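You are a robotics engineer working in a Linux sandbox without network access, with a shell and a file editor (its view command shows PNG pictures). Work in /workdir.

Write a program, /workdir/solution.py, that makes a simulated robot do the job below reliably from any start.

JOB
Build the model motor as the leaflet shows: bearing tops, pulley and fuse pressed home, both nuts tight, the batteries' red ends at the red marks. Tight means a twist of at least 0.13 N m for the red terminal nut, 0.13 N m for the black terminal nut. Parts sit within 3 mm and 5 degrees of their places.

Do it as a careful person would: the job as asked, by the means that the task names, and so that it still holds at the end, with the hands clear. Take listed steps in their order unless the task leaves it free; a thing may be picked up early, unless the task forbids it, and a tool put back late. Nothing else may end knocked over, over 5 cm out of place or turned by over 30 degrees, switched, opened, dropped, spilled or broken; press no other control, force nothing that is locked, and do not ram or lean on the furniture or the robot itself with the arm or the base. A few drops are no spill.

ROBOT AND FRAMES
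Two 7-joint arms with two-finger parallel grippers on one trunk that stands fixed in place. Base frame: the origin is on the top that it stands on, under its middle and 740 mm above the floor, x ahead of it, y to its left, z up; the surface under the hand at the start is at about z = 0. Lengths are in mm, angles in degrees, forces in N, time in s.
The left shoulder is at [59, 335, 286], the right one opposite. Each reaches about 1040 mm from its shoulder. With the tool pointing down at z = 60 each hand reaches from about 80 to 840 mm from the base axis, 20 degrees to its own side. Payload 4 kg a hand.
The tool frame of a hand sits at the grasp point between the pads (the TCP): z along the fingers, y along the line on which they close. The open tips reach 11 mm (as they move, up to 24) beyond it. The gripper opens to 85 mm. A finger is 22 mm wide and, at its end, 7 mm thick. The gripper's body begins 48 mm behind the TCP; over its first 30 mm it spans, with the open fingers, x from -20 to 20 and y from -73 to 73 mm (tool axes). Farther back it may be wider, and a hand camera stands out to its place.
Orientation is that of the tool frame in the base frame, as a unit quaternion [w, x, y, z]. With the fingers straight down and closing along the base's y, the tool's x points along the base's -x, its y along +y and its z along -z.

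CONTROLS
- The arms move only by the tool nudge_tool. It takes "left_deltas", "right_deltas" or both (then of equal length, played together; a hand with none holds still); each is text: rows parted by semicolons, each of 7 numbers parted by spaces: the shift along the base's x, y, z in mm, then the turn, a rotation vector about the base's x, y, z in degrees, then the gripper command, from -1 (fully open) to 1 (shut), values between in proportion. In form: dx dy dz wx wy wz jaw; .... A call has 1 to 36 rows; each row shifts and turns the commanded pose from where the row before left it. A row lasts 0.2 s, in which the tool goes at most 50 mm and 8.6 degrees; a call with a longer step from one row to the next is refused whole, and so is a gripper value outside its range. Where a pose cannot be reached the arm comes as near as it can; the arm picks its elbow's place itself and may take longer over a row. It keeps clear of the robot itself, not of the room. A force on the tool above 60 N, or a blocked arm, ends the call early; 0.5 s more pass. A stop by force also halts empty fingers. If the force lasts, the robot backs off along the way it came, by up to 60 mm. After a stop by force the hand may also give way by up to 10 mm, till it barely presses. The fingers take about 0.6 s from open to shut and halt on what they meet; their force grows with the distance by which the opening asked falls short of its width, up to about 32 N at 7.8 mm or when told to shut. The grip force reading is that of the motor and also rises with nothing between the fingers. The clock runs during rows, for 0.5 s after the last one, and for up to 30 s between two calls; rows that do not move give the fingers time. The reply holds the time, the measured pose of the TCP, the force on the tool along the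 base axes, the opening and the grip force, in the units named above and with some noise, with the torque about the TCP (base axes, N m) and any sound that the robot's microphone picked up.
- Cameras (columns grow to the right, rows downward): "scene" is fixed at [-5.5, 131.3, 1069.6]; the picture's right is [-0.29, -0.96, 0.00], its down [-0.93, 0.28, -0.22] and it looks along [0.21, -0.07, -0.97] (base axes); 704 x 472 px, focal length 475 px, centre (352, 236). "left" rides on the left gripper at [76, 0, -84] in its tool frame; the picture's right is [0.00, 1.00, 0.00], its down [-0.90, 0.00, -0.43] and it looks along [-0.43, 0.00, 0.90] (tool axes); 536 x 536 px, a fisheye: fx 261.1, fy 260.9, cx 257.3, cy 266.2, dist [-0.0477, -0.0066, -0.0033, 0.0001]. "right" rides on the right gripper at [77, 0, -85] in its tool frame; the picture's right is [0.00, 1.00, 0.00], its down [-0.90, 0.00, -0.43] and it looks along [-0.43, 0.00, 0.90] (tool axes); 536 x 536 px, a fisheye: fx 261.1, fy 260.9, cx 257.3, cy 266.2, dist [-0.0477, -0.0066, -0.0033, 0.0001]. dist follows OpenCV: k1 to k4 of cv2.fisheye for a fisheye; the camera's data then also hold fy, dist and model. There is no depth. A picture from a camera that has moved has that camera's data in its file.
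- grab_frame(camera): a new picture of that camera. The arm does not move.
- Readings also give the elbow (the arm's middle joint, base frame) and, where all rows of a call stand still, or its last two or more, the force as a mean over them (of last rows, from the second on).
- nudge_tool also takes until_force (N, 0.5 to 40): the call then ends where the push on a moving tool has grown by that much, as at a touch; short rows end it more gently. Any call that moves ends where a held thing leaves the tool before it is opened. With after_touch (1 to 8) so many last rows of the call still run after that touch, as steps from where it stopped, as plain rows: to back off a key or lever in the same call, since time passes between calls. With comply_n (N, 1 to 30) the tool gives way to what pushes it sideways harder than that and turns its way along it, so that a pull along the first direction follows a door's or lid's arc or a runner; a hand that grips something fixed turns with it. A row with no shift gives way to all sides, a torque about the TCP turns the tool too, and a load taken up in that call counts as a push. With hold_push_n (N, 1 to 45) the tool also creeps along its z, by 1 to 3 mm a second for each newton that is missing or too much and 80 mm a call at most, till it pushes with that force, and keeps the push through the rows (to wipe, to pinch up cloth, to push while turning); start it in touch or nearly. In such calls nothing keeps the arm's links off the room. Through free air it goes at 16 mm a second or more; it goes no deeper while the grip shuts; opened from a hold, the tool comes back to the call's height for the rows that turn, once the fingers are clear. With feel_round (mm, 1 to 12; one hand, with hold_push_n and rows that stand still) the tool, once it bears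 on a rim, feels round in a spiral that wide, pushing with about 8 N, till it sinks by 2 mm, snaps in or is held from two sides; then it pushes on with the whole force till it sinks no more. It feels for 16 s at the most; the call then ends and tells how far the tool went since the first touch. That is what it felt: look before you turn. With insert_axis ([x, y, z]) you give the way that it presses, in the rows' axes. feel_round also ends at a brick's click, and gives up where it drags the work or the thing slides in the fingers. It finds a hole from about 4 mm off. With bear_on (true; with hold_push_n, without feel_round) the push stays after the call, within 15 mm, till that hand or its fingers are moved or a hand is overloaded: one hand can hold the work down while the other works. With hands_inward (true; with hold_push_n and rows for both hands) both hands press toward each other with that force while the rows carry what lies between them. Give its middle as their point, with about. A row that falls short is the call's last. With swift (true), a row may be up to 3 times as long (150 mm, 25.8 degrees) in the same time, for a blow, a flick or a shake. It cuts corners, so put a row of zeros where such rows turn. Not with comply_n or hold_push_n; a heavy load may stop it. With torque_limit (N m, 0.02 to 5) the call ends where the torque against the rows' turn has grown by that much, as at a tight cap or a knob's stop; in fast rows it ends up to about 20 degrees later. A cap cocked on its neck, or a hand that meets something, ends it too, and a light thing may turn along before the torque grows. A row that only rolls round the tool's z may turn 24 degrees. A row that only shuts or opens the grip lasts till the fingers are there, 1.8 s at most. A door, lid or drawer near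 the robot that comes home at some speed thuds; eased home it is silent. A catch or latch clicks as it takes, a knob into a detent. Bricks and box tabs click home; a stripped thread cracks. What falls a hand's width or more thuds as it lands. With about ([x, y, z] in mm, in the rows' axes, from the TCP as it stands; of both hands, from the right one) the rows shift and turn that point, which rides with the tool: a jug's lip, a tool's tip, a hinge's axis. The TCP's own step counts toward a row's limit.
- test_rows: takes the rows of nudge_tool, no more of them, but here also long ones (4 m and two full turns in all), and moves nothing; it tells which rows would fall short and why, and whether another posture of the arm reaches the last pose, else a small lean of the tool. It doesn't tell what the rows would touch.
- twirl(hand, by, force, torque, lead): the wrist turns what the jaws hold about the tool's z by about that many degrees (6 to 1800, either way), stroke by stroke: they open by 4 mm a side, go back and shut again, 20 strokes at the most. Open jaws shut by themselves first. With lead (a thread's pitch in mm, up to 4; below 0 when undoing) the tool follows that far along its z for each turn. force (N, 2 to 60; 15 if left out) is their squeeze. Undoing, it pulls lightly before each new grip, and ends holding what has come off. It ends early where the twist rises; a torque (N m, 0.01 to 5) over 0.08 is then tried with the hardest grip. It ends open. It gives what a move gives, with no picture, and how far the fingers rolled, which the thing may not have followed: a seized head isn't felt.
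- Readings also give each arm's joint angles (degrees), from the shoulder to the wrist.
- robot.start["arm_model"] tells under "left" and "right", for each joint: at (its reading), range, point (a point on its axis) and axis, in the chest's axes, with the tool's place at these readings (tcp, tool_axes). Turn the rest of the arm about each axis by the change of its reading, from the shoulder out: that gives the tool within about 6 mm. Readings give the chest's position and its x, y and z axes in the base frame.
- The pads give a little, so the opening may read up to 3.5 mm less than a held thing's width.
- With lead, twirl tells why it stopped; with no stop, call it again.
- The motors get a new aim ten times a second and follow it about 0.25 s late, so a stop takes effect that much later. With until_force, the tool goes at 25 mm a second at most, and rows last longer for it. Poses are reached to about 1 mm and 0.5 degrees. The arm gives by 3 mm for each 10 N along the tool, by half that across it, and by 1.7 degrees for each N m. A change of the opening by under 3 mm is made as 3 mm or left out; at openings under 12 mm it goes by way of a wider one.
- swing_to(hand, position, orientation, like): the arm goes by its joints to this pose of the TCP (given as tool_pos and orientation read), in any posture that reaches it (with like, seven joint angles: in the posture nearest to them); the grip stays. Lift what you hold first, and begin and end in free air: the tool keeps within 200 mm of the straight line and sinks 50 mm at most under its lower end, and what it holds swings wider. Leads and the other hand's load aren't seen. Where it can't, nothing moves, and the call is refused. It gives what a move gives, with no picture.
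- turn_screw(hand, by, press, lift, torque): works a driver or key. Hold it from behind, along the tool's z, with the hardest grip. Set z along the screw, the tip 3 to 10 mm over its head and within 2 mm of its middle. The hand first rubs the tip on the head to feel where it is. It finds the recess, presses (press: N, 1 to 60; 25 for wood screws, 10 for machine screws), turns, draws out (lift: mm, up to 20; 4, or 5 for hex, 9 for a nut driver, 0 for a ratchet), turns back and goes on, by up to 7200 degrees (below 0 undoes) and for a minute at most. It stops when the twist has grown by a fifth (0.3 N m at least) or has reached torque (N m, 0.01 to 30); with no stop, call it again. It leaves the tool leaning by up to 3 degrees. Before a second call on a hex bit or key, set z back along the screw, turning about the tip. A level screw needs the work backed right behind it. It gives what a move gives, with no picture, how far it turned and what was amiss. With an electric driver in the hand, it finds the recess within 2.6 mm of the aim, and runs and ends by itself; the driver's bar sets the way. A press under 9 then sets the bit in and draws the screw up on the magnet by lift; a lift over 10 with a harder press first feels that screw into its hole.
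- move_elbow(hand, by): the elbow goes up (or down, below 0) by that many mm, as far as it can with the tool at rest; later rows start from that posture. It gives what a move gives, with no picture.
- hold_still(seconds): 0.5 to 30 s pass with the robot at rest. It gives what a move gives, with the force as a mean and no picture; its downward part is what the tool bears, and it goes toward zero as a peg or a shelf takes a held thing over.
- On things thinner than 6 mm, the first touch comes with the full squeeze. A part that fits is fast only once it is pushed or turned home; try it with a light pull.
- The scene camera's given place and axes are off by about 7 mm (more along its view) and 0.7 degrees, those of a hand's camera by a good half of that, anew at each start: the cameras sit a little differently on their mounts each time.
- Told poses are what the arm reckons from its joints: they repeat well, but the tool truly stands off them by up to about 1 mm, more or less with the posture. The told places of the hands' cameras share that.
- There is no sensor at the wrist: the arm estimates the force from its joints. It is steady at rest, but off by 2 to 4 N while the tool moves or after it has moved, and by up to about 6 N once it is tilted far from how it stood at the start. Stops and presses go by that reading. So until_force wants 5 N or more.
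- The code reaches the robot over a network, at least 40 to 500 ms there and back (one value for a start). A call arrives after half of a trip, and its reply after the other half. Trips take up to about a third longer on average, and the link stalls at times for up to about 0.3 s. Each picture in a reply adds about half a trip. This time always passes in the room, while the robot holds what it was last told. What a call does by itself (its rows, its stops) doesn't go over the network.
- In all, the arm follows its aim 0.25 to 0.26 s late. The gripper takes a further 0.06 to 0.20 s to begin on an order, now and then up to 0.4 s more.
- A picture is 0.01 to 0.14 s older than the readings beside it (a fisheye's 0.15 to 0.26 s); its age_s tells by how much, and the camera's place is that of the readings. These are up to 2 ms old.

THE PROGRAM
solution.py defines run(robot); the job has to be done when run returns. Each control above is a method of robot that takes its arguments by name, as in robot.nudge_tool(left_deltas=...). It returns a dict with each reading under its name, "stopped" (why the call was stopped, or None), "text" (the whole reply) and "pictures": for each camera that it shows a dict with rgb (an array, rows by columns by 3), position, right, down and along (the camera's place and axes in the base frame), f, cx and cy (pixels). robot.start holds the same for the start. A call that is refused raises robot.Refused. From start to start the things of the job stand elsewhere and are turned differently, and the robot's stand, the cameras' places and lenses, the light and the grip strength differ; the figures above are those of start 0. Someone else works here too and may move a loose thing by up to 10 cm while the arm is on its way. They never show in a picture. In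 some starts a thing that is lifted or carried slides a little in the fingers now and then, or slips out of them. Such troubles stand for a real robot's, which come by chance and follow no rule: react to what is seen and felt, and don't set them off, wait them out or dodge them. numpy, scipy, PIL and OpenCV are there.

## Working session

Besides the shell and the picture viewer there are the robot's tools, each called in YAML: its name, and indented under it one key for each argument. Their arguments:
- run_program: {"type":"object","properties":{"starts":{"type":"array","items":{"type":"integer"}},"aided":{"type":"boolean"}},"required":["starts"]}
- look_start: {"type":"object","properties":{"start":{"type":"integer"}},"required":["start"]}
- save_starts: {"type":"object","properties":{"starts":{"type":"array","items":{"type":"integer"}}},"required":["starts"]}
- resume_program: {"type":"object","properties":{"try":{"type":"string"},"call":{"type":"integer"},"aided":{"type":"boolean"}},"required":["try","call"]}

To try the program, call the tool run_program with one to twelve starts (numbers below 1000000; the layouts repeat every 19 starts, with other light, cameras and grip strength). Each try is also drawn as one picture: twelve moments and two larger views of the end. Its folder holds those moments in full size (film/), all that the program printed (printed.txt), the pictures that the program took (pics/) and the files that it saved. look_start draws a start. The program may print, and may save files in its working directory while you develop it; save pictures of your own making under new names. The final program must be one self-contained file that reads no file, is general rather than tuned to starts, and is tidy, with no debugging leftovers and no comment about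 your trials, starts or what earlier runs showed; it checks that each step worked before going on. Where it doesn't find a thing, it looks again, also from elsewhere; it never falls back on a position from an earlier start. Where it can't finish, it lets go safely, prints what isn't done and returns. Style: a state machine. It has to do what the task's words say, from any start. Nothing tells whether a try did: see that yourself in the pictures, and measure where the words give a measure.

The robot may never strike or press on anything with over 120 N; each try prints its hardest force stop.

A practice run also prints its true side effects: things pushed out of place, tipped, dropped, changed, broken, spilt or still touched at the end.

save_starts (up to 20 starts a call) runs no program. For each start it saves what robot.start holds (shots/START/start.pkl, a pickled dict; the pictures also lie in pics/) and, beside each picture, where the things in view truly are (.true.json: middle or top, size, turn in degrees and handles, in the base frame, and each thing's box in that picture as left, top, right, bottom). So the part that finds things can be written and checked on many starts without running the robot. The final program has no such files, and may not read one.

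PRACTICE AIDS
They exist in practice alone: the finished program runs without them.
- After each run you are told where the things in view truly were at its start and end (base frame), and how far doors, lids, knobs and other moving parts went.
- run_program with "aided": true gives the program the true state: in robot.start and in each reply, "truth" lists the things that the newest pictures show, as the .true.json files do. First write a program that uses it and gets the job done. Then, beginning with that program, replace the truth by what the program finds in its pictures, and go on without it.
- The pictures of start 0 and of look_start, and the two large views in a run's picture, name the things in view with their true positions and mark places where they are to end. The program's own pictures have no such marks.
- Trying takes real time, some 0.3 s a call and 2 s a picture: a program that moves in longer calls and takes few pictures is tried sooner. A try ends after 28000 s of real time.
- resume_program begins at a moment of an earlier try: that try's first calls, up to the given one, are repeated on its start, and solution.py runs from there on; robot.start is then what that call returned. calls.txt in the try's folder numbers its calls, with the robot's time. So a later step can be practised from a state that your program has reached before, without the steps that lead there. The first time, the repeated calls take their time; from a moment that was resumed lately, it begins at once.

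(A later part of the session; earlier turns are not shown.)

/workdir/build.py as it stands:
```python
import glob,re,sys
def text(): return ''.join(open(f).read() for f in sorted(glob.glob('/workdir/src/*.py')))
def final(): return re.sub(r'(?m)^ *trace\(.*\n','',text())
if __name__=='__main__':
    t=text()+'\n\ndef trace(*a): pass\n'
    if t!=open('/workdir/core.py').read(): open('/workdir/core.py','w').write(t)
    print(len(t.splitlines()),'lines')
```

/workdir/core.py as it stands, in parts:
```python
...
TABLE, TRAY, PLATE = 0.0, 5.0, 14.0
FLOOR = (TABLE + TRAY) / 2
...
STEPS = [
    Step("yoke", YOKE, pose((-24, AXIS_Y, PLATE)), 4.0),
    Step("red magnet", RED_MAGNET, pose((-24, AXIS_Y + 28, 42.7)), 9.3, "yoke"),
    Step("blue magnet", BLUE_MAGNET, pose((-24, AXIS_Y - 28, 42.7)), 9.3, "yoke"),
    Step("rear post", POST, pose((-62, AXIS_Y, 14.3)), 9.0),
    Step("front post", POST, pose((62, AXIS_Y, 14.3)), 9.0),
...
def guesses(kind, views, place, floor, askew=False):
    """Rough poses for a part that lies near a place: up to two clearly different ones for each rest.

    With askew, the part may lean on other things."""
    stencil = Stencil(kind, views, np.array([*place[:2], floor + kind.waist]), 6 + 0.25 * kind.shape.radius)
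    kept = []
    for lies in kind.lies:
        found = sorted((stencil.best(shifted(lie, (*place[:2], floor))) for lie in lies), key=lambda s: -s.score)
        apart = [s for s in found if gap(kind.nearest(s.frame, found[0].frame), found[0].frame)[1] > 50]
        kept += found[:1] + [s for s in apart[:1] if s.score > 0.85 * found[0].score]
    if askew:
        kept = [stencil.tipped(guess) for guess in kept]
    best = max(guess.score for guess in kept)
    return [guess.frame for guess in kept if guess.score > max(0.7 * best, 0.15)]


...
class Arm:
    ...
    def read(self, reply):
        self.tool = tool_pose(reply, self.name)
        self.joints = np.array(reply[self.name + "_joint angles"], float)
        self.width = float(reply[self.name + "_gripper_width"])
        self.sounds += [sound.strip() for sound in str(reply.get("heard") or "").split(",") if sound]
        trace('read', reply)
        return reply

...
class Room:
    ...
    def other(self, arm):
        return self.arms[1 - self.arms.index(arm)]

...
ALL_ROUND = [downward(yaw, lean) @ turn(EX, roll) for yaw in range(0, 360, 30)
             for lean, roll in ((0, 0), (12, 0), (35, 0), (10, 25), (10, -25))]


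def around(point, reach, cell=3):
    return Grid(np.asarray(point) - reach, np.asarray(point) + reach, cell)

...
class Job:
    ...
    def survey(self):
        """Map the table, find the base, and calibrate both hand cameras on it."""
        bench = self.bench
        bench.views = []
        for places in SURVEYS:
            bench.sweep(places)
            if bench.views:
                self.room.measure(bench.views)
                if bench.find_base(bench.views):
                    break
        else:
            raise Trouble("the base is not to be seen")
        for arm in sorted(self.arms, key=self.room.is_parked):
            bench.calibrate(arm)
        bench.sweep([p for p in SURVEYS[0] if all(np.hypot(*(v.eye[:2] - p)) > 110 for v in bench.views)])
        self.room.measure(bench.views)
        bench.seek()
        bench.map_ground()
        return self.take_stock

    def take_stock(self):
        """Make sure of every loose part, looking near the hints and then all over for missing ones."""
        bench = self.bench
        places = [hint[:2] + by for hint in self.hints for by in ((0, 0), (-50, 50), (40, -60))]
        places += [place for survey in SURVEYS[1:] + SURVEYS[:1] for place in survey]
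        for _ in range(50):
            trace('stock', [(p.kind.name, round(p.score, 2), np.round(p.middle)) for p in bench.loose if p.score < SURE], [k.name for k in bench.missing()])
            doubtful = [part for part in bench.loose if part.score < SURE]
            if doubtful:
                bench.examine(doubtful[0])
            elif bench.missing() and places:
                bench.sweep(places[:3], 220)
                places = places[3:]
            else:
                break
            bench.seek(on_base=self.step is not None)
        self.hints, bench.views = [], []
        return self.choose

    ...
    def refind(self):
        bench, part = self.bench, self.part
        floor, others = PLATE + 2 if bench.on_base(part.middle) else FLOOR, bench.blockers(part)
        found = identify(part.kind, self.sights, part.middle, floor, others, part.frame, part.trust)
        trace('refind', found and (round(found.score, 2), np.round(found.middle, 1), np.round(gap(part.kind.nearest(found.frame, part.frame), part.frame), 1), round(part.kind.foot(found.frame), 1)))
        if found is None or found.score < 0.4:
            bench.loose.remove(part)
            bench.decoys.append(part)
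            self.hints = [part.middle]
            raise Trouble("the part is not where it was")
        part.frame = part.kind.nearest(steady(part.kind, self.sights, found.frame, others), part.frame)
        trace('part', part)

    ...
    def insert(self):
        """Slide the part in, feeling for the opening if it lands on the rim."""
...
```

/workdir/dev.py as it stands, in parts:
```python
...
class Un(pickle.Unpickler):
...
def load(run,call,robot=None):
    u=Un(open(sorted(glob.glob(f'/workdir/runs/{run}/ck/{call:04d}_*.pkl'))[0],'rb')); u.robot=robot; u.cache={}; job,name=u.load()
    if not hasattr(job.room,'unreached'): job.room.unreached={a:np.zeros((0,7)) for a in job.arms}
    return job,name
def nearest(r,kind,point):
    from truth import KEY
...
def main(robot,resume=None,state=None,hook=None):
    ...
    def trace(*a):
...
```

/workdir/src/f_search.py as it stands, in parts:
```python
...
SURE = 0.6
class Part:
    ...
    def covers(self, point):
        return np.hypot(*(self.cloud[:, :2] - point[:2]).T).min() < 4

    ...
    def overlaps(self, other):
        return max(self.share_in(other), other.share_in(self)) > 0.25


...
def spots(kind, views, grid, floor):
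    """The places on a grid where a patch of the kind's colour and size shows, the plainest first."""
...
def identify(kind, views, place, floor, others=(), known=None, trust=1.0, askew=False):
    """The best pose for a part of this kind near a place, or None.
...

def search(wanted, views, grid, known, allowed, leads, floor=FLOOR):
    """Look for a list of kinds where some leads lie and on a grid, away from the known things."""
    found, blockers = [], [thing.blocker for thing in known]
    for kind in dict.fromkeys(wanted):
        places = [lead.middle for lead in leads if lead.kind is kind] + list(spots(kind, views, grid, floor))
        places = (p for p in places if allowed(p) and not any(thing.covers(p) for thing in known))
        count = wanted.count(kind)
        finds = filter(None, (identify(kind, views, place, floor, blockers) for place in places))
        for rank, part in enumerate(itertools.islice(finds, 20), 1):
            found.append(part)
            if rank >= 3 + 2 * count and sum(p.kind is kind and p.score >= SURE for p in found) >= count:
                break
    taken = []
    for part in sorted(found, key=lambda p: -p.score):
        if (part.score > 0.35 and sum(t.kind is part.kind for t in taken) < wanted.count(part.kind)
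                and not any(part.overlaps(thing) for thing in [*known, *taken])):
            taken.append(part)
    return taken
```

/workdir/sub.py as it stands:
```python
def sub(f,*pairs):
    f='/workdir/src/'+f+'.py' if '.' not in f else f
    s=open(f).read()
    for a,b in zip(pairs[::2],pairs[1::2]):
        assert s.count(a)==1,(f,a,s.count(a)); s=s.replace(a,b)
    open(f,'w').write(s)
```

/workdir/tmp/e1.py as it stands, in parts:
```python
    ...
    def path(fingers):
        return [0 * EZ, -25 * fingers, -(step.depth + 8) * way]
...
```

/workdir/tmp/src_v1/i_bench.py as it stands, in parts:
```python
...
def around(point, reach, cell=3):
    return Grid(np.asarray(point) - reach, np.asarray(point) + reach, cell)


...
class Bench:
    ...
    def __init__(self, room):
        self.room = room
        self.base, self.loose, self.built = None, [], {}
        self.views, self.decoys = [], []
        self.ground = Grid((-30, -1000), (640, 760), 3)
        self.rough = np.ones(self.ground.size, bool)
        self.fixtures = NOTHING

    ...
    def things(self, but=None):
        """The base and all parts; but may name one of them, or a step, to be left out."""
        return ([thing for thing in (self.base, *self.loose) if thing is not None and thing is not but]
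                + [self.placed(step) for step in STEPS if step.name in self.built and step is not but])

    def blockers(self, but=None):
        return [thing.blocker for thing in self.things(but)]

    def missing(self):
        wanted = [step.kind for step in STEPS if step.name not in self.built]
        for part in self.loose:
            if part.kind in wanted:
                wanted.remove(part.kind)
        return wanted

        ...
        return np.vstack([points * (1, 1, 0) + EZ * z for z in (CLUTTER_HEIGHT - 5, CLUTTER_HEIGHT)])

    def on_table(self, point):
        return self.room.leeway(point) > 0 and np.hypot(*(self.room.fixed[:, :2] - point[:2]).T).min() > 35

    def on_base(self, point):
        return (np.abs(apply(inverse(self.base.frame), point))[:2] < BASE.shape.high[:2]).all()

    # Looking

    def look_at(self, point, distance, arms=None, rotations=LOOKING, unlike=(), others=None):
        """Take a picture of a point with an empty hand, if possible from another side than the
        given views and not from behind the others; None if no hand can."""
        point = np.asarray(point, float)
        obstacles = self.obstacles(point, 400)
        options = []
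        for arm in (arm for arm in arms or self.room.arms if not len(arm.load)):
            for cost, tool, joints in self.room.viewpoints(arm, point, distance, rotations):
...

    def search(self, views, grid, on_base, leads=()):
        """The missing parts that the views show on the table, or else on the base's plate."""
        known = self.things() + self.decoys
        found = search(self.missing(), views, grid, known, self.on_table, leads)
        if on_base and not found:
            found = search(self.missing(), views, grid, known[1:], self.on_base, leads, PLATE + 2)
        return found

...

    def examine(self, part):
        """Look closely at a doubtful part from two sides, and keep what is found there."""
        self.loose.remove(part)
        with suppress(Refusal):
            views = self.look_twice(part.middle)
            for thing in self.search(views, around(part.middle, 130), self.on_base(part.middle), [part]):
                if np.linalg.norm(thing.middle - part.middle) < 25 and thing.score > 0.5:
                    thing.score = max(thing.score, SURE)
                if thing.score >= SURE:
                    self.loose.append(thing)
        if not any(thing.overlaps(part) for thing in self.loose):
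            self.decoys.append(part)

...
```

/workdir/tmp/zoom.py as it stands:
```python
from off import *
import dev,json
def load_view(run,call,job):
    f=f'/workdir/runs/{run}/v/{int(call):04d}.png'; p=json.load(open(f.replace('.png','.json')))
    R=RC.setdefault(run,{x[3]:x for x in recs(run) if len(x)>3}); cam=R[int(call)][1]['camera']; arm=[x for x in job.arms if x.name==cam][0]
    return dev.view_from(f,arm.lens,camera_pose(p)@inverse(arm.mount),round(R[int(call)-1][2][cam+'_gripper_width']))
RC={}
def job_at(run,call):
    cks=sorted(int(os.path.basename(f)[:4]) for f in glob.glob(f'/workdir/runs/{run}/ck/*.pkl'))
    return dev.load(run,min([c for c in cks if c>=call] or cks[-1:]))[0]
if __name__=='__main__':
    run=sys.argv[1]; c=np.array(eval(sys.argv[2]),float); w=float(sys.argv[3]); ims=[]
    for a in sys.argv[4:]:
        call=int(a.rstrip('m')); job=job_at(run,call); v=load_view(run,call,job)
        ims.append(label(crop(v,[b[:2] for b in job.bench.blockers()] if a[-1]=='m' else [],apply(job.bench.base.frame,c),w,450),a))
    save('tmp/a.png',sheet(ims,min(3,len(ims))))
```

```bash
cd /workdir && cp -r src tmp/src_v2 && python - <<'EOF'
from sub import sub
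import re
s=open('src/f_search.py').read()
i=s.index('def search(wanted')
s=s[:i]+'''def candidates(kind, count, views, places, barred, blockers, floor, askew):
    """Poses for a kind at the first few places that are clear of the barred things.

    More places are tried while fewer than count of the finds are sure."""
    places = (place for place in places if not any(thing.covers(place) for thing in barred))
    finds = filter(None, (identify(kind, views, place, floor, blockers, askew=askew) for place in places))
    found = []
    for rank, part in enumerate(itertools.islice(finds, 8 if askew else 20), 1):
        if part.score > (0.45 if askew else 0.35) and not any(part.overlaps(thing) for thing in barred):
            found.append(part)
        if rank >= 3 + 2 * count and sum(p.score >= SURE for p in found) >= count:
            break
    return found
'''
open('src/f_search.py','w').write(s)
s=open('src/i_bench.py').read()
i=s.index('    def search(self'); j=s.index('    def examine(')
s=s[:i]+'''    def is_mistaken(self, part, views):
        """Whether another kind of its colour explains better what the views show of a part."""
        kinds = {step.kind for step in STEPS if step.kind.colour == part.kind.colour} - {part.kind}
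        rivals = (identify(kind, views, part.middle, self.floor_at(part.middle), self.blockers()) for kind in kinds)
        return any(rival.score > part.score and rival.overlaps(part) for rival in filter(None, rivals))

    def select(self, found, views):
        """The best of some finds that are missing parts and leave room for each other."""
        wanted, taken = self.missing(), []
        for part in sorted(found, key=lambda p: -p.score):
            if part.kind in wanted and not any(map(part.overlaps, taken)) and not self.is_mistaken(part, views):
                wanted.remove(part.kind)
                taken.append(part)
        return taken

    def search(self, views, grid, leads=()):
        """The missing parts that the views show on a grid, or where some leads lie.

        They are looked for on the table and, if they may have fallen, on the base and on other things."""
        wanted, found, taken = self.missing(), [], []
        beds = [(False, FLOOR, False), (True, PLATE + 2, False), (False, 12, True), (True, 32, True)]
        for on_base, floor, askew in beds if self.begun else beds[:1]:
            known = self.things(self.base if on_base else None)
            for kind in dict.fromkeys(wanted):
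                barred = [decoy for decoy in self.decoys if decoy.kind is kind]
                barred += [thing for thing in known if not askew or kind.colour in thing.kind.shape.colours]
                places = [lead.middle for lead in leads if lead.kind is kind] + list(spots(kind, views, grid, floor))
                found += candidates(kind, wanted.count(kind), views,
                                    filter(self.on_base if on_base else self.on_table, places),
                                    barred, [thing.blocker for thing in known], floor, askew)
            taken = self.select(found, views)
            trace('search', floor, [(p.kind.name, round(p.score, 2), np.round(p.middle)) for p in taken if self.begun])
            if any(part.score >= SURE for part in taken):
                break
        return taken

    def seek(self):
        """Search the views for the parts that are still missing."""
        while self.missing() and self.views:
            found = self.search(self.views, self.ground)
            self.loose += found
            if not found:
                break

'''+s[j:]
open('src/i_bench.py','w').write(s)
sub('i_bench','self.search(views, around(part.middle, 130), self.on_base(part.middle), [part])','self.search(views, around(part.middle, 130), [part])',
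 'self.views, self.decoys = [], []\n','self.views, self.decoys, self.begun = [], [], False\n',
 '    # Looking\n','''    def floor_at(self, point):
        return PLATE + 2 if self.on_base(point) else FLOOR

    # Looking
''')
sub('k_job','bench.seek(on_base=self.step is not None)','bench.seek()',
 '        self.hints, bench.views = [], []\n','        self.hints, bench.views, bench.begun = [], [], True\n',
 'floor, others = PLATE + 2 if bench.on_base(part.middle) else FLOOR, bench.blockers(part)\n        found = identify(part.kind, self.sights, part.middle, floor, others, part.frame, part.trust)',
 'floor, others = bench.floor_at(part.middle), bench.blockers(part)\n        found = identify(part.kind, self.sights, part.middle, floor, others, part.frame, part.trust)')
sub('dev.py',"    return job,name\n","    if not hasattr(job.bench,'begun'): job.bench.begun=job.step is not None\n    return job,name\n")
EOF
grep -n "colours" src/c_shape.py; ./lg 036_start106 120 175 | head -80; nproc; free -g
```

```text
126:        self.colours = np.array([s.colour for s in solids])
148:        seam = (c < 0) & ((a < 0) != (b < 0)) & (self.colours[np.maximum(a, b)] != self.colours[index])
155:        """Points on the surface, their normals and their colours."""
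160:        return point[keep], normal[keep], self.colours[under[keep]]
210:        return np.where(hit, self.colours[first], ""), normal
124 refind (0.54, ([375.7, 190.3, 26.9]), ([1.5, 0.9]), 4.2)
124 first 0.0 0.73
124 plan left 0.73 39.6 54 [0, 0] [ 0. 29.5 37.5] 
131 refind (0.56, ([375.5, 190.1, 27.8]), ([0.3, 0.6]), 4.9)
131 == pick yoke
135 closed 40.0 39.6 [0. 0.4 0.4]
137 grasp 0.61 [-0.24 -0.48 0.02]
137 T inhand [ 0.9 -0.4 -0.8] tilt 0 0
139 TROUBLE the left arm was stopped in row 4 (left hand): the held thing left the tool; the commanded pose is now the measured one
139 == take_stock yoke
139 stock [] ['yoke']
154 stock [] ['yoke']
173 stock [('yoke', 0.4, ([167., 33., 37.]))] []
2
               total        used        free      shared  buff/cache   available
Mem:               3           0           3           0           0           3
Swap:              0           0           0
```

```bash
cd /workdir && cat > tmp/ph.py <<'EOF'
from zoom import *
import core
def tr(*a):
    if a[0]=='search' and a[2]: out.append((a[1],[(s,m.astype(int).tolist()) for _,s,m in a[2]]))
core.trace=tr
for run in sys.argv[1:]:
    cks=sorted(glob.glob(f'runs/{run}/ck/*.pkl'))
    names=[(int(os.path.basename(f)[:4]),f) for f in cks]
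    def ld(f):
        u=dev.Un(open(f,'rb')); u.robot=None; u.cache={}; return u.load()
    job,n=ld(cks[1]); assert n=='take_stock',n
    endjob,n=ld(cks[-1]); print(run,n,np.round(endjob.bench.base.middle))
    vs=sorted(int(os.path.basename(f)[:4]) for f in glob.glob(f'runs/{run}/v/*.png'))
    endviews=[load_view(run,c,endjob) for c in vs[-4:]]
    for tag,b,V in (('survey',job.bench,job.bench.views),('end',endjob.bench,endviews)):
        b.begun=True
        for kind in dict.fromkeys(s.kind for s in STEPS):
            b.missing=lambda:[kind]; out=[]; t=time.time()
            b.search(V,b.ground)
            seen=[o for i,o in enumerate(out) if i==0 or o[1]!=out[i-1][1]]
            print(' ',tag,kind.name,round(time.time()-t),'s',seen,flush=True)
EOF
(./py tmp/ph.py 036_start104 036_start105 > tmp/o1.txt 2>&1 &) ; sleep 3; ./py tmp/ph.py 036_start109 036_start110 > tmp/o2.txt 2>&1; sleep 20; cat tmp/o1.txt tmp/o2.txt
```

```text
036_start104 finish [329.  13.  33.]
  survey yoke 8 s [(2.5, [(np.float64(0.55), [433, 229, 28])]), (12, [(np.float64(0.62), [434, 229, 27])])]
  survey red magnet 8 s []
  survey blue magnet 6 s []
  survey bearing post 7 s []
  survey armature 8 s []
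  survey bearing top 7 s [(2.5, [(np.float64(0.51), [227, -244, 6])]), (12, [(np.float64(0.64), [287, 122, 9])])]
  survey pulley 3 s []
  survey brush holder 19 s []
  survey red nut 7 s []
  survey black nut 14 s [(2.5, [(np.float64(0.42), [461, 214, 16])]), (16.0, [(np.float64(0.43), [283, 7, 19])]), (12, [(np.float64(0.48), [441, -286, 16])])]
  survey fuse 10 s [(2.5, [(np.float64(0.42), [233, -442, 9])])]
  survey battery 3 s []
  end yoke 11 s [(2.5, [(np.float64(0.44), [438, -311, 41])])]
  end red magnet 7 s [(12, [(np.float64(0.53), [342, 411, 20])])]
  end blue magnet 12 s []
  end bearing post 14 s [(12, [(np.float64(0.52), [652, 269, 30])])]
  end armature 8 s []
  end bearing top 7 s [(2.5, [(np.float64(0.48), [230, 278, 10])])]
  end pulley 5 s []
  end brush holder 14 s [(2.5, [(np.float64(0.36), [329, 445, 10])])]
  end red nut 12 s [(2.5, [(np.float64(0.37), [601, -185, 12])])]
  end black nut 12 s [(2.5, [(np.float64(0.55), [342, 222, 8])])]
  end fuse 8 s [(2.5, [(np.float64(0.4), [340, -435, 4])]), (32, [(np.float64(0.51), [315, -19, 41])])]
  end battery 2 s []
036_start105 finish [332.  43.  33.]
  survey yoke 12 s [(16.0, [(np.float64(0.42), [291, 90, 29])])]
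  survey red magnet 5 s []
  survey blue magnet 4 s []
  survey bearing post 5 s []
  survey armature 9 s [(2.5, [(np.float64(0.38), [506, 476, 16])])]
  survey bearing top 7 s [(2.5, [(np.float64(0.45), [228, -244, 6])])]
  survey pulley 3 s []
  survey brush holder 19 s [(2.5, [(np.float64(0.43), [632, -163, 10])]), (12, [(np.float64(0.51), [-33, 425, 27])])]
  survey red nut 7 s []
  survey black nut 12 s [(2.5, [(np.float64(0.49), [353, -161, 11])]), (12, [(np.float64(0.51), [354, -161, 8])]), (32, [(np.float64(0.52), [289, 37, 18])])]
  survey fuse 9 s [(2.5, [(np.float64(0.43), [377, -441, 11])]), (12, [(np.float64(0.51), [419, -456, 13])])]
  survey battery 2 s []
  end yoke 10 s [(2.5, [(np.float64(0.46), [57, 385, 25])]), (12, [(np.float64(0.47), [43, 20, 32])])]
  end red magnet 10 s []
  end blue magnet 9 s []
  end bearing post 12 s []
  end armature 7 s [(2.5, [(np.float64(0.38), [373, 410, 21])])]
  end bearing top 6 s [(2.5, [(np.float64(0.52), [649, 346, 7])]), (12, [(np.float64(0.68), [228, 270, 17])])]
  end pulley 4 s []
  end brush holder 15 s [(2.5, [(np.float64(0.38), [601, -169, 10])]), (12, [(np.float64(0.55), [344, 413, 19])])]
  end red nut 12 s []
  end black nut 12 s [(2.5, [(np.float64(0.54), [351, 219, 12])]), (12, [(np.float64(0.59), [437, -136, 35])])]
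  end fuse 8 s [(2.5, [(np.float64(0.4), [281, -421, 8])]), (12, [(np.float64(0.47), [372, 3, 30])])]
  end battery 2 s []
036_start109 finish [280.  -9.  33.]
  survey yoke 12 s [(16.0, [(np.float64(0.43), [238, -55, 33])]), (32, [(np.float64(0.47), [318, -70, 34])])]
  survey red magnet 5 s []
  survey blue magnet 4 s []
  survey bearing post 5 s []
  survey armature 10 s [(2.5, [(np.float64(0.39), [-42, 576, 24])])]
  survey bearing top 7 s [(2.5, [(np.float64(0.38), [172, 255, 7])])]
  survey pulley 3 s [(12, [(np.float64(0.46), [391, -263, 31])])]
  survey brush holder 23 s [(2.5, [(np.float64(0.39), [367, -519, 10])]), (12, [(np.float64(0.49), [362, -499, 23])])]
  survey red nut 7 s []
  survey black nut 12 s [(2.5, [(np.float64(0.42), [289, 170, 10])]), (16.0, [(np.float64(0.5), [320, -74, 24])]), (32, [(np.float64(0.5), [282, -53, 20])])]
  survey fuse 8 s [(2.5, [(np.float64(0.48), [225, -477, 2])])]
  survey battery 3 s []
  end yoke 7 s [(2.5, [(np.float64(0.38), [36, 15, 33])]), (12, [(np.float64(0.62), [597, -269, 39])])]
  end red magnet 11 s []
  end blue magnet 10 s []
  end bearing post 13 s []
  end armature 6 s [(2.5, [(np.float64(0.45), [564, -272, 20])])]
  end bearing top 7 s [(12, [(np.float64(0.56), [294, 58, 7])])]
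  end pulley 3 s []
  end brush holder 16 s []
  end red nut 10 s []
  end black nut 10 s [(2.5, [(np.float64(0.52), [394, -216, 14])]), (12, [(np.float64(0.55), [392, -315, 30])])]
  end fuse 8 s [(2.5, [(np.float64(0.39), [330, -500, 2])]), (32, [(np.float64(0.54), [322, 36, 55])])]
  end battery 2 s []
036_start110 finish [279.  37.  34.]
  survey yoke 9 s [(16.0, [(np.float64(0.39), [236, 85, 37])])]
  survey red magnet 4 s []
  survey blue magnet 5 s []
  survey bearing post 7 s []
  survey armature 9 s [(2.5, [(np.float64(0.36), [412, 434, 18])])]
  survey bearing top 7 s []
  survey pulley 3 s [(12, [(np.float64(0.46), [397, -215, 18])])]
  survey brush holder 22 s [(2.5, [(np.float64(0.4), [593, -215, 18])]), (12, [(np.float64(0.46), [445, 443, 37])])]
  survey red nut 6 s [(2.5, [(np.float64(0.41), [630, -203, 13])])]
  survey black nut 12 s [(2.5, [(np.float64(0.4), [413, -199, 11])]), (16.0, [(np.float64(0.44), [300, -25, 29])]), (12, [(np.float64(0.47), [390, -290, 12])])]
  survey fuse 8 s [(2.5, [(np.float64(0.48), [168, -481, 5])])]
  survey battery 2 s []
  end yoke 11 s [(2.5, [(np.float64(0.4), [26, 30, 27])]), (12, [(np.float64(0.56), [38, 403, 26])])]
  end red magnet 5 s [(12, [(np.float64(0.65), [350, 411, 20])])]
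  end blue magnet 10 s []
  end bearing post 15 s []
  end armature 7 s []
  end bearing top 8 s [(2.5, [(np.float64(0.56), [176, -235, 5])])]
  end pulley 4 s []
  end brush holder 16 s [(2.5, [(np.float64(0.37), [383, 445, 11])])]
  end red nut 13 s []
  end black nut 10 s [(2.5, [(np.float64(0.51), [292, -161, 9])])]
  end fuse 8 s [(2.5, [(np.float64(0.43), [182, -440, 11])]), (32, [(np.float64(0.48), [289, 3, 46])])]
  end battery 2 s []
```

```bash
cd /workdir && grep -E "stock|TROUBLE|==|refind|closed" runs/036_start106/log.txt | sed -n 1,200p | cut -c1-170 | head -150
```

```text
[0 0s] == survey None
[80 139s] == take_stock None
[80 139s] stock [('bearing post', 0.6, array([455., 243.,  27.])), ('black nut', 0.58, array([ 233., -399.,    9.])), ('brush holder', 0.55, array([ 233., -209.,   28.]))
[91 149s] stock [('black nut', 0.58, array([ 233., -399.,    9.])), ('brush holder', 0.55, array([ 233., -209.,   28.]))] []
[104 158s] stock [('brush holder', 0.55, array([ 233., -209.,   28.]))] []
[117 166s] stock [] []
[117 166s] == choose None
[117 166s] == sight yoke
[124 171s] refind (0.54, array([375.7, 190.3,  26.9]), array([1.5, 0.9]), 4.2)
[124 171s] == prepare yoke
[124 172s] == approach yoke
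[131 176s] refind (0.56, array([375.5, 190.1,  27.8]), array([0.3, 0.6]), 4.9)
[131 176s] == pick yoke
[135 178s] closed 40.0 39.6 [0.  0.4 0.4]
[138 180s] == carry yoke
[139 180s] TROUBLE the left arm was stopped in row 4 (left hand): the held thing left the tool; the commanded pose is now the measured one
[139 180s] == recover yoke
[139 180s] == take_stock yoke
[139 180s] stock [] ['yoke']
[154 190s] stock [] ['yoke']
[173 203s] stock [('yoke', 0.4, array([167.,  33.,  37.]))] []
[183 212s] stock [] ['yoke']
[198 222s] stock [('yoke', 0.37, array([310., -71.,  53.]))] []
[207 231s] stock [] ['yoke']
[224 245s] stock [] ['yoke']
[235 255s] stock [] ['yoke']
[247 265s] stock [] ['yoke']
[258 275s] stock [] ['yoke']
[275 288s] stock [] ['yoke']
[287 299s] stock [] ['yoke']
[287 299s] == choose yoke
[287 299s] TROUBLE the part has not been found
[287 299s] == recover yoke
[288 300s] == take_stock yoke
[288 300s] stock [] ['yoke']
[307 312s] stock [('yoke', 0.37, array([163.,  15.,  32.]))] []
[317 323s] stock [] []
[317 323s] == choose yoke
[317 323s] == sight yoke
[332 332s] refind (0.33, array([154.3,  -5.1,  38.1]), array([ 46.7, 174.7]), 13.1)
[332 332s] TROUBLE the part is not where it was
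[332 332s] == recover yoke
[333 332s] == take_stock yoke
[333 332s] stock [] ['yoke']
[347 338s] stock [] ['yoke']
[366 351s] stock [] ['yoke']
[382 362s] stock [] ['yoke']
[400 378s] stock [] ['yoke']
[411 393s] stock [] ['yoke']
[423 407s] stock [('yoke', 0.42, array([  17., -502.,   31.]))] []
[435 426s] stock [] ['yoke']
[446 441s] stock [] ['yoke']
[463 455s] stock [] ['yoke']
[474 473s] stock [('yoke', 0.4, array([ -18., -573.,   26.]))] []
[485 495s] stock [] ['yoke']
[485 495s] == choose yoke
[485 495s] TROUBLE the part has not been found
[485 495s] == recover yoke
[486 496s] == take_stock yoke
[486 496s] stock [] ['yoke']
[506 513s] stock [('yoke', 0.36, array([163.,  16.,  32.]))] []
[516 524s] stock [] []
[516 524s] == choose yoke
[516 524s] == sight yoke
[531 534s] refind (0.35, array([150.5,   1.3,  37. ]), array([5.4, 8.3]), 10.3)
[531 534s] TROUBLE the part is not where it was
[531 534s] == recover yoke
[532 534s] == take_stock yoke
[532 534s] stock [] ['yoke']
[546 545s] stock [] ['yoke']
[565 558s] stock [] ['yoke']
[581 570s] stock [] ['yoke']
[599 583s] stock [] ['yoke']
[610 596s] stock [] ['yoke']
[622 606s] stock [('yoke', 0.38, array([   7., -522.,   26.]))] []
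[634 620s] stock [] ['yoke']
[645 631s] stock [] ['yoke']
[662 643s] stock [] ['yoke']
[674 654s] stock [] ['yoke']
[674 654s] == choose yoke
[674 654s] TROUBLE the part has not been found
[674 654s] == recover yoke
[675 654s] == take_stock yoke
[675 654s] stock [] ['yoke']
[695 666s] stock [('yoke', 0.37, array([162.,  15.,  33.]))] []
[705 672s] stock [] []
[705 672s] == choose yoke
[705 672s] == sight yoke
[720 680s] refind (0.41, array([153.3,  -3.2,  34.7]), array([4. , 5.2]), 10.4)
[720 680s] == prepare yoke
[720 684s] == approach yoke
[726 687s] refind (0.4, array([153.2,  -3.2,  34.7]), array([0.1, 0.3]), 10.5)
[726 687s] TROUBLE the part is not where it was
[726 687s] == finish yoke
```

```bash
cd /workdir && python - <<'EOF'
from sub import sub
sub('f_search','''        if part.score > (0.45 if askew else 0.35) and not any(part.overlaps(thing) for thing in barred):
''','''        if askew:
            part.score = min(part.score, 0.5 + part.score / 10)
        if part.score > (0.45 if askew else 0.35) and not any(part.overlaps(thing) for thing in barred):
''','''    More places are tried while fewer than count of the finds are sure."""''','''    More places are tried while fewer than count of the finds are sure; one that is askew never is."""''')
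sub('i_bench','''        """The missing parts that the views show on a grid, or where some leads lie.

        They are looked for on the table and, if they may have fallen, on the base and on other things."""
        wanted, found, taken = self.missing(), [], []
        beds = [(False, FLOOR, False), (True, PLATE + 2, False), (False, 12, True), (True, 32, True)]
        for on_base, floor, askew in beds if self.begun else beds[:1]:
''','''        """The missing parts that the views show on a grid, or where some leads lie."""
        wanted, found, taken = self.missing(), [], []
        for on_base, floor, askew in self.beds:
''','for p in taken if self.begun])','for p in taken if len(self.beds) > 1])',
'self.views, self.decoys, self.begun = [], [], False\n','self.views, self.decoys, self.beds = [], [], BEDS[:1]\n',
'''for lean, roll in ((0, 0), (12, 0), (35, 0), (10, 25), (10, -25))]
''','''for lean, roll in ((0, 0), (12, 0), (35, 0), (10, 25), (10, -25))]

# Where a part may lie, the likeliest first: whether over the base, about how high, and whether on other things.
BEDS = [(False, FLOOR, False), (True, PLATE + 2, False), (False, 12, True), (True, 32, True)]
''')
sub('k_job','        self.hints, bench.views, bench.begun = [], [], True\n','        bench.views = []\n',
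'''        bench = self.bench
        places = [hint''','''        bench = self.bench
        if self.step is not None:
            bench.beds = BEDS if self.failures[self.step.name] > 2 else BEDS[:2]
        places = [hint''')
sub('dev.py',"    if not hasattr(job.bench,'begun'): job.bench.begun=job.step is not None\n","    if not hasattr(job.bench,'beds'): job.bench.beds=__import__('core').BEDS[:1]\n")
EOF
python build.py; cat > solution.py <<'EOF'
import sys; sys.path.insert(0,'/workdir'); import dev
def hook(job,st,r):
    if job.step and job.step.name=='rear post': raise StopIteration
def state(job,r):
    job.failures['yoke']=3
    return job.recover
def run(robot): dev.main(robot,resume=('036_start106',139),hook=hook,state=state)
EOF
ls runs/036_start106/ck | sed -n 5,14p
```

```text
2641 lines
0124_005.pkl
0124_006.pkl
0131_007.pkl
0138_008.pkl
0139_009.pkl
0139_010.pkl
0287_011.pkl
0287_012.pkl
0288_013.pkl
0317_014.pkl
```

resume_program:
  try: "036_start106"
  call: 139
  aided: true

```text
start 106: the program ran to its end; ended at 602 s after 189 calls; force stops 0; side effects: none; picture: runs/037_start106/film.png
truly, at the start (base frame, mm): motor base middle [222.0, -18.0, 34.0], turned -62.0 degrees; steel yoke middle [376.0, 190.0, 28.0], turned -89.0 degrees; red magnet middle [321.0, 324.0, 20.0], turned -93.0 degrees; blue magnet middle [319.0, 201.0, 20.0], turned -89.0 degrees; bearing post middle [456.0, 244.0, 26.0], turned -177.0 degrees; bearing post middle [344.0, -255.0, 31.0], turned 25.0 degrees; wound armature middle [393.0, -282.0, 29.0], turned -97.0 degrees; brush holder middle [233.0, -210.0, 29.0], turned -90.0 degrees; brush holder middle [234.0, -265.0, 29.0], turned -90.0 degrees; fat green battery middle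 [204.0, 334.0, 18.0], turned -141.0 degrees; fat green battery middle [100.0, 237.0, 13.0], turned -71.0 degrees; bearing top middle [296.0, 259.0, 11.0], turned -179.0 degrees; bearing top middle [276.0, -307.0, 11.0], turned -11.0 degrees; orange pulley middle [325.0, -323.0, 12.0], turned -44.0 degrees; red terminal nut middle [257.0, -356.0, 12.0], turned -1.0 degrees; black terminal nut middle [232.0, -400.0, 9.0], turned 12.0 degrees
truly, at the end (base frame, mm): motor base middle [222.0, -18.0, 34.0], turned -62.0 degrees; steel yoke middle [234.0, 16.0, 37.0], turned -62.0 degrees; red magnet middle [260.0, 29.0, 58.0], turned 118.0 degrees; blue magnet middle [210.0, 3.0, 58.0], turned 118.0 degrees; bearing post middle [456.0, 244.0, 26.0], turned -177.0 degrees; bearing post middle [344.0, -255.0, 31.0], turned 25.0 degrees; wound armature middle [393.0, -282.0, 29.0], turned -97.0 degrees; brush holder middle [233.0, -210.0, 29.0], turned -90.0 degrees; brush holder middle [234.0, -265.0, 29.0], turned -90.0 degrees; fat green battery middle [204.0, 334.0, 18.0], turned -141.0 degrees; fat green battery middle [100.0, 237.0, 13.0], turned -71.0 degrees; bearing top middle [296.0, 259.0, 11.0], turned -179.0 degrees; bearing top middle [276.0, -307.0, 11.0], turned -11.0 degrees; orange pulley middle [325.0, -323.0, 12.0], turned -44.0 degrees; red terminal nut middle [257.0, -356.0, 12.0], turned -1.0 degrees; yellow fuse middle [284.0, 334.0, 8.0], turned 98.0 degrees
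blue magnet: the right arm was stopped in row 4 (right hand): the held thing left the tool; the commanded pose is now the measured one
```

```bash
cd /workdir && cut -c1-190 runs/037_start106/log.txt | grep -vE "\] (colour|base|steady|first) " | head -120
```

```text
[139 0s] == recover yoke
[139 0s] == take_stock yoke
[139 0s] stock [] ['yoke']
[154 9s] search 2.5 []
[154 10s] search 16.0 []
[154 14s] search 12 [('yoke', 0.56, array([332., 191.,  40.]))]
[154 15s] search 32 [('yoke', 0.56, array([332., 191.,  40.]))]
[154 15s] stock [('yoke', 0.56, array([332., 191.,  40.]))] []
[164 22s] search 2.5 [('yoke', 0.36, array([450., 151.,  30.]))]
[164 22s] search 16.0 [('yoke', 0.36, array([450., 151.,  30.]))]
[164 26s] search 12 [('yoke', 0.57, array([332., 191.,  39.]))]
[164 26s] search 32 [('yoke', 0.57, array([332., 191.,  39.]))]
[164 26s] stock [] []
[164 26s] == choose yoke
[164 27s] == sight yoke
[172 32s] refind (0.67, array([333.2, 190.9,  39.2]), array([1. , 0.9]), 4.5)
[172 32s]   T part err [ 0.2 -0.1 -0.8] tilt 21 21
[172 32s] == prepare yoke
[172 33s] plan right 0.99 39.6 54 [13, 7] [ 0.  29.2 38.5] 
[172 33s] == approach yoke
[178 36s] refind (0.69, array([332.9, 191. ,  39.6]), array([0.5, 0.3]), 4.8)
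[178 36s]   T part err [-0.1  0.  -0.4] tilt 21 21
[178 36s] == pick yoke
[182 37s] closed 40.0 39.6 [ 0.1 -0.1 -0. ]
[184 39s] grasp 0.75 [-0.27 -0.35 -0.04]
[184 39s]   T inhand [-0.   0.  -0.4] tilt 21 21
[185 39s] == carry yoke
[189 43s] hold 0.80 0.64 0.39 0.37 0.31 0.32 0.32 -0.0
[189 43s]   T inhand [ 0.3 -0.3  0.2] tilt 0 0
[190 44s] == insert yoke
[192 45s] hold 0.77 0.62 0.40 0.38 0.24 0.27 0.28 -0.1
[192 45s]   T inhand [ 0.1  0.2 -0.5] tilt 0 0
[193 46s] lined [0.23 0.11 0.48]
[194 46s] short -0.3 of 4.0 [0.34 0.61]
[197 47s] == verify yoke
[208 53s] check yoke [(0.56, 0.6), (0.59, 1.3), (0.53, 1.4), (0.54, 1.9), (0.53, 2.4), (0.54, 1.9), (0.55, 1.1)] [-0.3  0.4 -0.1]
[208 53s] == choose yoke
[208 54s] == sight red magnet
[213 57s] refind (0.87, array([321.5, 324. ,  19.1]), array([2.4, 0.6]), 3.8)
[213 57s]   T part err [ 0.5 -0.2 -0. ] tilt 0 0
[213 57s] == prepare red magnet
[213 57s] plan right 1.05 10.0 24 [8, 7] [-0.9  0.  46. ] 
[213 57s] == approach red magnet
[219 60s] refind (0.82, array([321.2, 323.7,  19.9]), array([0.5, 0.9]), 4.7)
[219 60s]   T part err [ 0.4 -0.2  0. ] tilt 0 0
[219 60s] == pick red magnet
[223 62s] closed 9.9 10.0 [-0.8  0.2  0.9]
[225 63s] grasp 0.79 [ 0.47 -0.37  0.01]
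[225 63s]   T inhand [ 0.4  0.3 -0.1] tilt 1 0
[226 64s] == carry red magnet
[230 69s] hold 0.70 0.65 0.62 0.64 0.65 0.64 0.65 -0.0
[230 69s]   T inhand [-0.7  0.1 -0.1] tilt 1 0
[231 70s] == insert red magnet
[233 71s] hold 0.64 0.66 0.48 0.46 0.47 0.45 0.43 0.1
[233 71s]   T inhand [-0.6 -0.4 -0. ] tilt 1 0
[234 72s] lined [-0.61  0.84 -0.17]
[235 73s] short 0.1 of 9.3 [0.21 0.43]
[237 74s] == verify red magnet
[245 79s] check red magnet [(0.67, 0.5), (0.71, 2.3), (0.67, 3.6), (0.68, 4.9), (0.7, 3.5), (0.76, 2.2), (0.64, 3.5)] [ 0.   0.6 -0. ]
[245 79s] == choose red magnet
[245 79s] == sight blue magnet
[249 82s] refind (0.81, array([306.4, 202.9,  13.8]), array([ 9.7, 90.2]), 8.5)
[249 82s]   T part err [ 0.1 -0.1 -6. ] tilt 88 90
[249 82s] == prepare blue magnet
[249 83s] stop [0. 0. 1.] [348.  65.] 0.76
[249 84s] stop [0. 0. 1.] [348.  65.] 0.76
[249 85s] stop [0. 0. 1.] [ 390. -109.] 0.76
[249 86s] stop [0. 0. 1.] [ 390. -109.] 0.76
[249 87s] stop [0. 0. 1.] [ 108. -127.] 0.76
[249 87s] stop [0. 0. 1.] [ 108. -127.] 0.76
[249 97s] plan left 4.42 34.0 48 [30, 60] [ 0.  21.3 33.5] 
[249 97s] == approach blue magnet
[256 106s] refind (0.76, array([306. , 202.3,  14.4]), array([4.3, 3.2]), 8.3)
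[256 106s]   T part err [ 0.  -0.7 -1.2] tilt 88 89
[256 106s] == prepare blue magnet
[256 108s] stop [0. 0. 1.] [348.  65.] 0.76
[256 108s] stop [0. 0. 1.] [348.  65.] 0.76
[256 109s] stop [0. 0. 1.] [ 390. -109.] 0.76
[256 110s] stop [0. 0. 1.] [ 390. -109.] 0.76
[256 111s] stop [0. 0. 1.] [ 108. -127.] 0.76
[256 111s] stop [0. 0. 1.] [ 108. -127.] 0.76
[256 119s] plan right 3.76 34.0 42 [44, 45] [ 0.  21.4 29.3] STAGE
[256 119s] == approach blue magnet
[264 127s] refind (0.68, array([305.9, 202.1,  11.9]), array([2.5, 1.9]), 6.0)
[264 127s]   T part err [-0.1 -0.9 -4.1] tilt 88 90
[264 127s] == pick blue magnet
[267 129s] touched [-0.8  0.4 -3.5] 6.310740310538108 10.344013086673733
[269 130s] closed 35.2 34.0 [-0.6 -0.3 -4.7]
[271 131s] grasp 0.38 [ 0.14 -0.12  0.  ]
[271 131s]   T inhand [-3.6  0.8 -2.5] tilt 88 90
[272 132s] == set_down blue magnet
[273 133s] TROUBLE the right arm was stopped in row 4 (right hand): the held thing left the tool; the commanded pose is now the measured one
[273 133s] == recover blue magnet
[273 133s] == take_stock blue magnet
[273 133s] stock [] ['blue magnet']
[289 140s] search 2.5 [('blue magnet', 0.81, array([310., 199.,  20.]))]
[289 140s] stock [] []
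[289 140s] == choose blue magnet
[289 141s] == sight blue magnet
[294 143s] refind (0.87, array([309.5, 199.5,  18.5]), array([1.5, 0.4]), 3.5)
[294 143s]   T part err [-0.5 -0.5 -0. ] tilt 0 0
[294 143s] == prepare blue magnet
[294 144s] plan right 0.76 34.0 48 [0, 0] [ 0.   8.4 37.9] 
[294 144s] == approach blue magnet
[300 148s] refind (0.87, array([309.4, 199.4,  19.7]), array([0.3, 0.2]), 4.7)
[300 148s]   T part err [-0.5 -0.6 -0. ] tilt 0 0
[300 148s] == pick blue magnet
[304 150s] closed 34.1 34.0 [-0.  -0.1  0.4]
[306 151s] grasp 0.55 [ 0.1  -0.2   0.01]
[306 151s]   T inhand [ 0.4 -0.5 -0.3] tilt 0 0
[307 151s] == carry blue magnet
[311 157s] hold 0.74 0.74 0.36 0.37 0.35 0.34 0.35 0.1
[311 157s]   T inhand [ 0.5  0.4 -0.2] tilt 0 0
[312 158s] == insert blue magnet
[314 159s] hold 0.44 0.47 0.32 0.32 0.33 0.31 0.31 0.3
[314 159s]   T inhand [-0.3  0.1  1.1] tilt 1 0
[315 160s] lined [0.32 0.1  0.25]
[318 162s] hold 0.40 0.38 -0.3
[318 162s]   T inhand [-0.4  0.5  1.5] tilt 1 0
[318 162s] short 1.7 of 9.3 [ 0.04 -0.03]
```

```bash
cd /workdir && ./stub && cat solution.py
```

```text
2641 lines
import sys; sys.path.insert(0,'/workdir'); import dev
def run(robot): dev.main(robot)
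```

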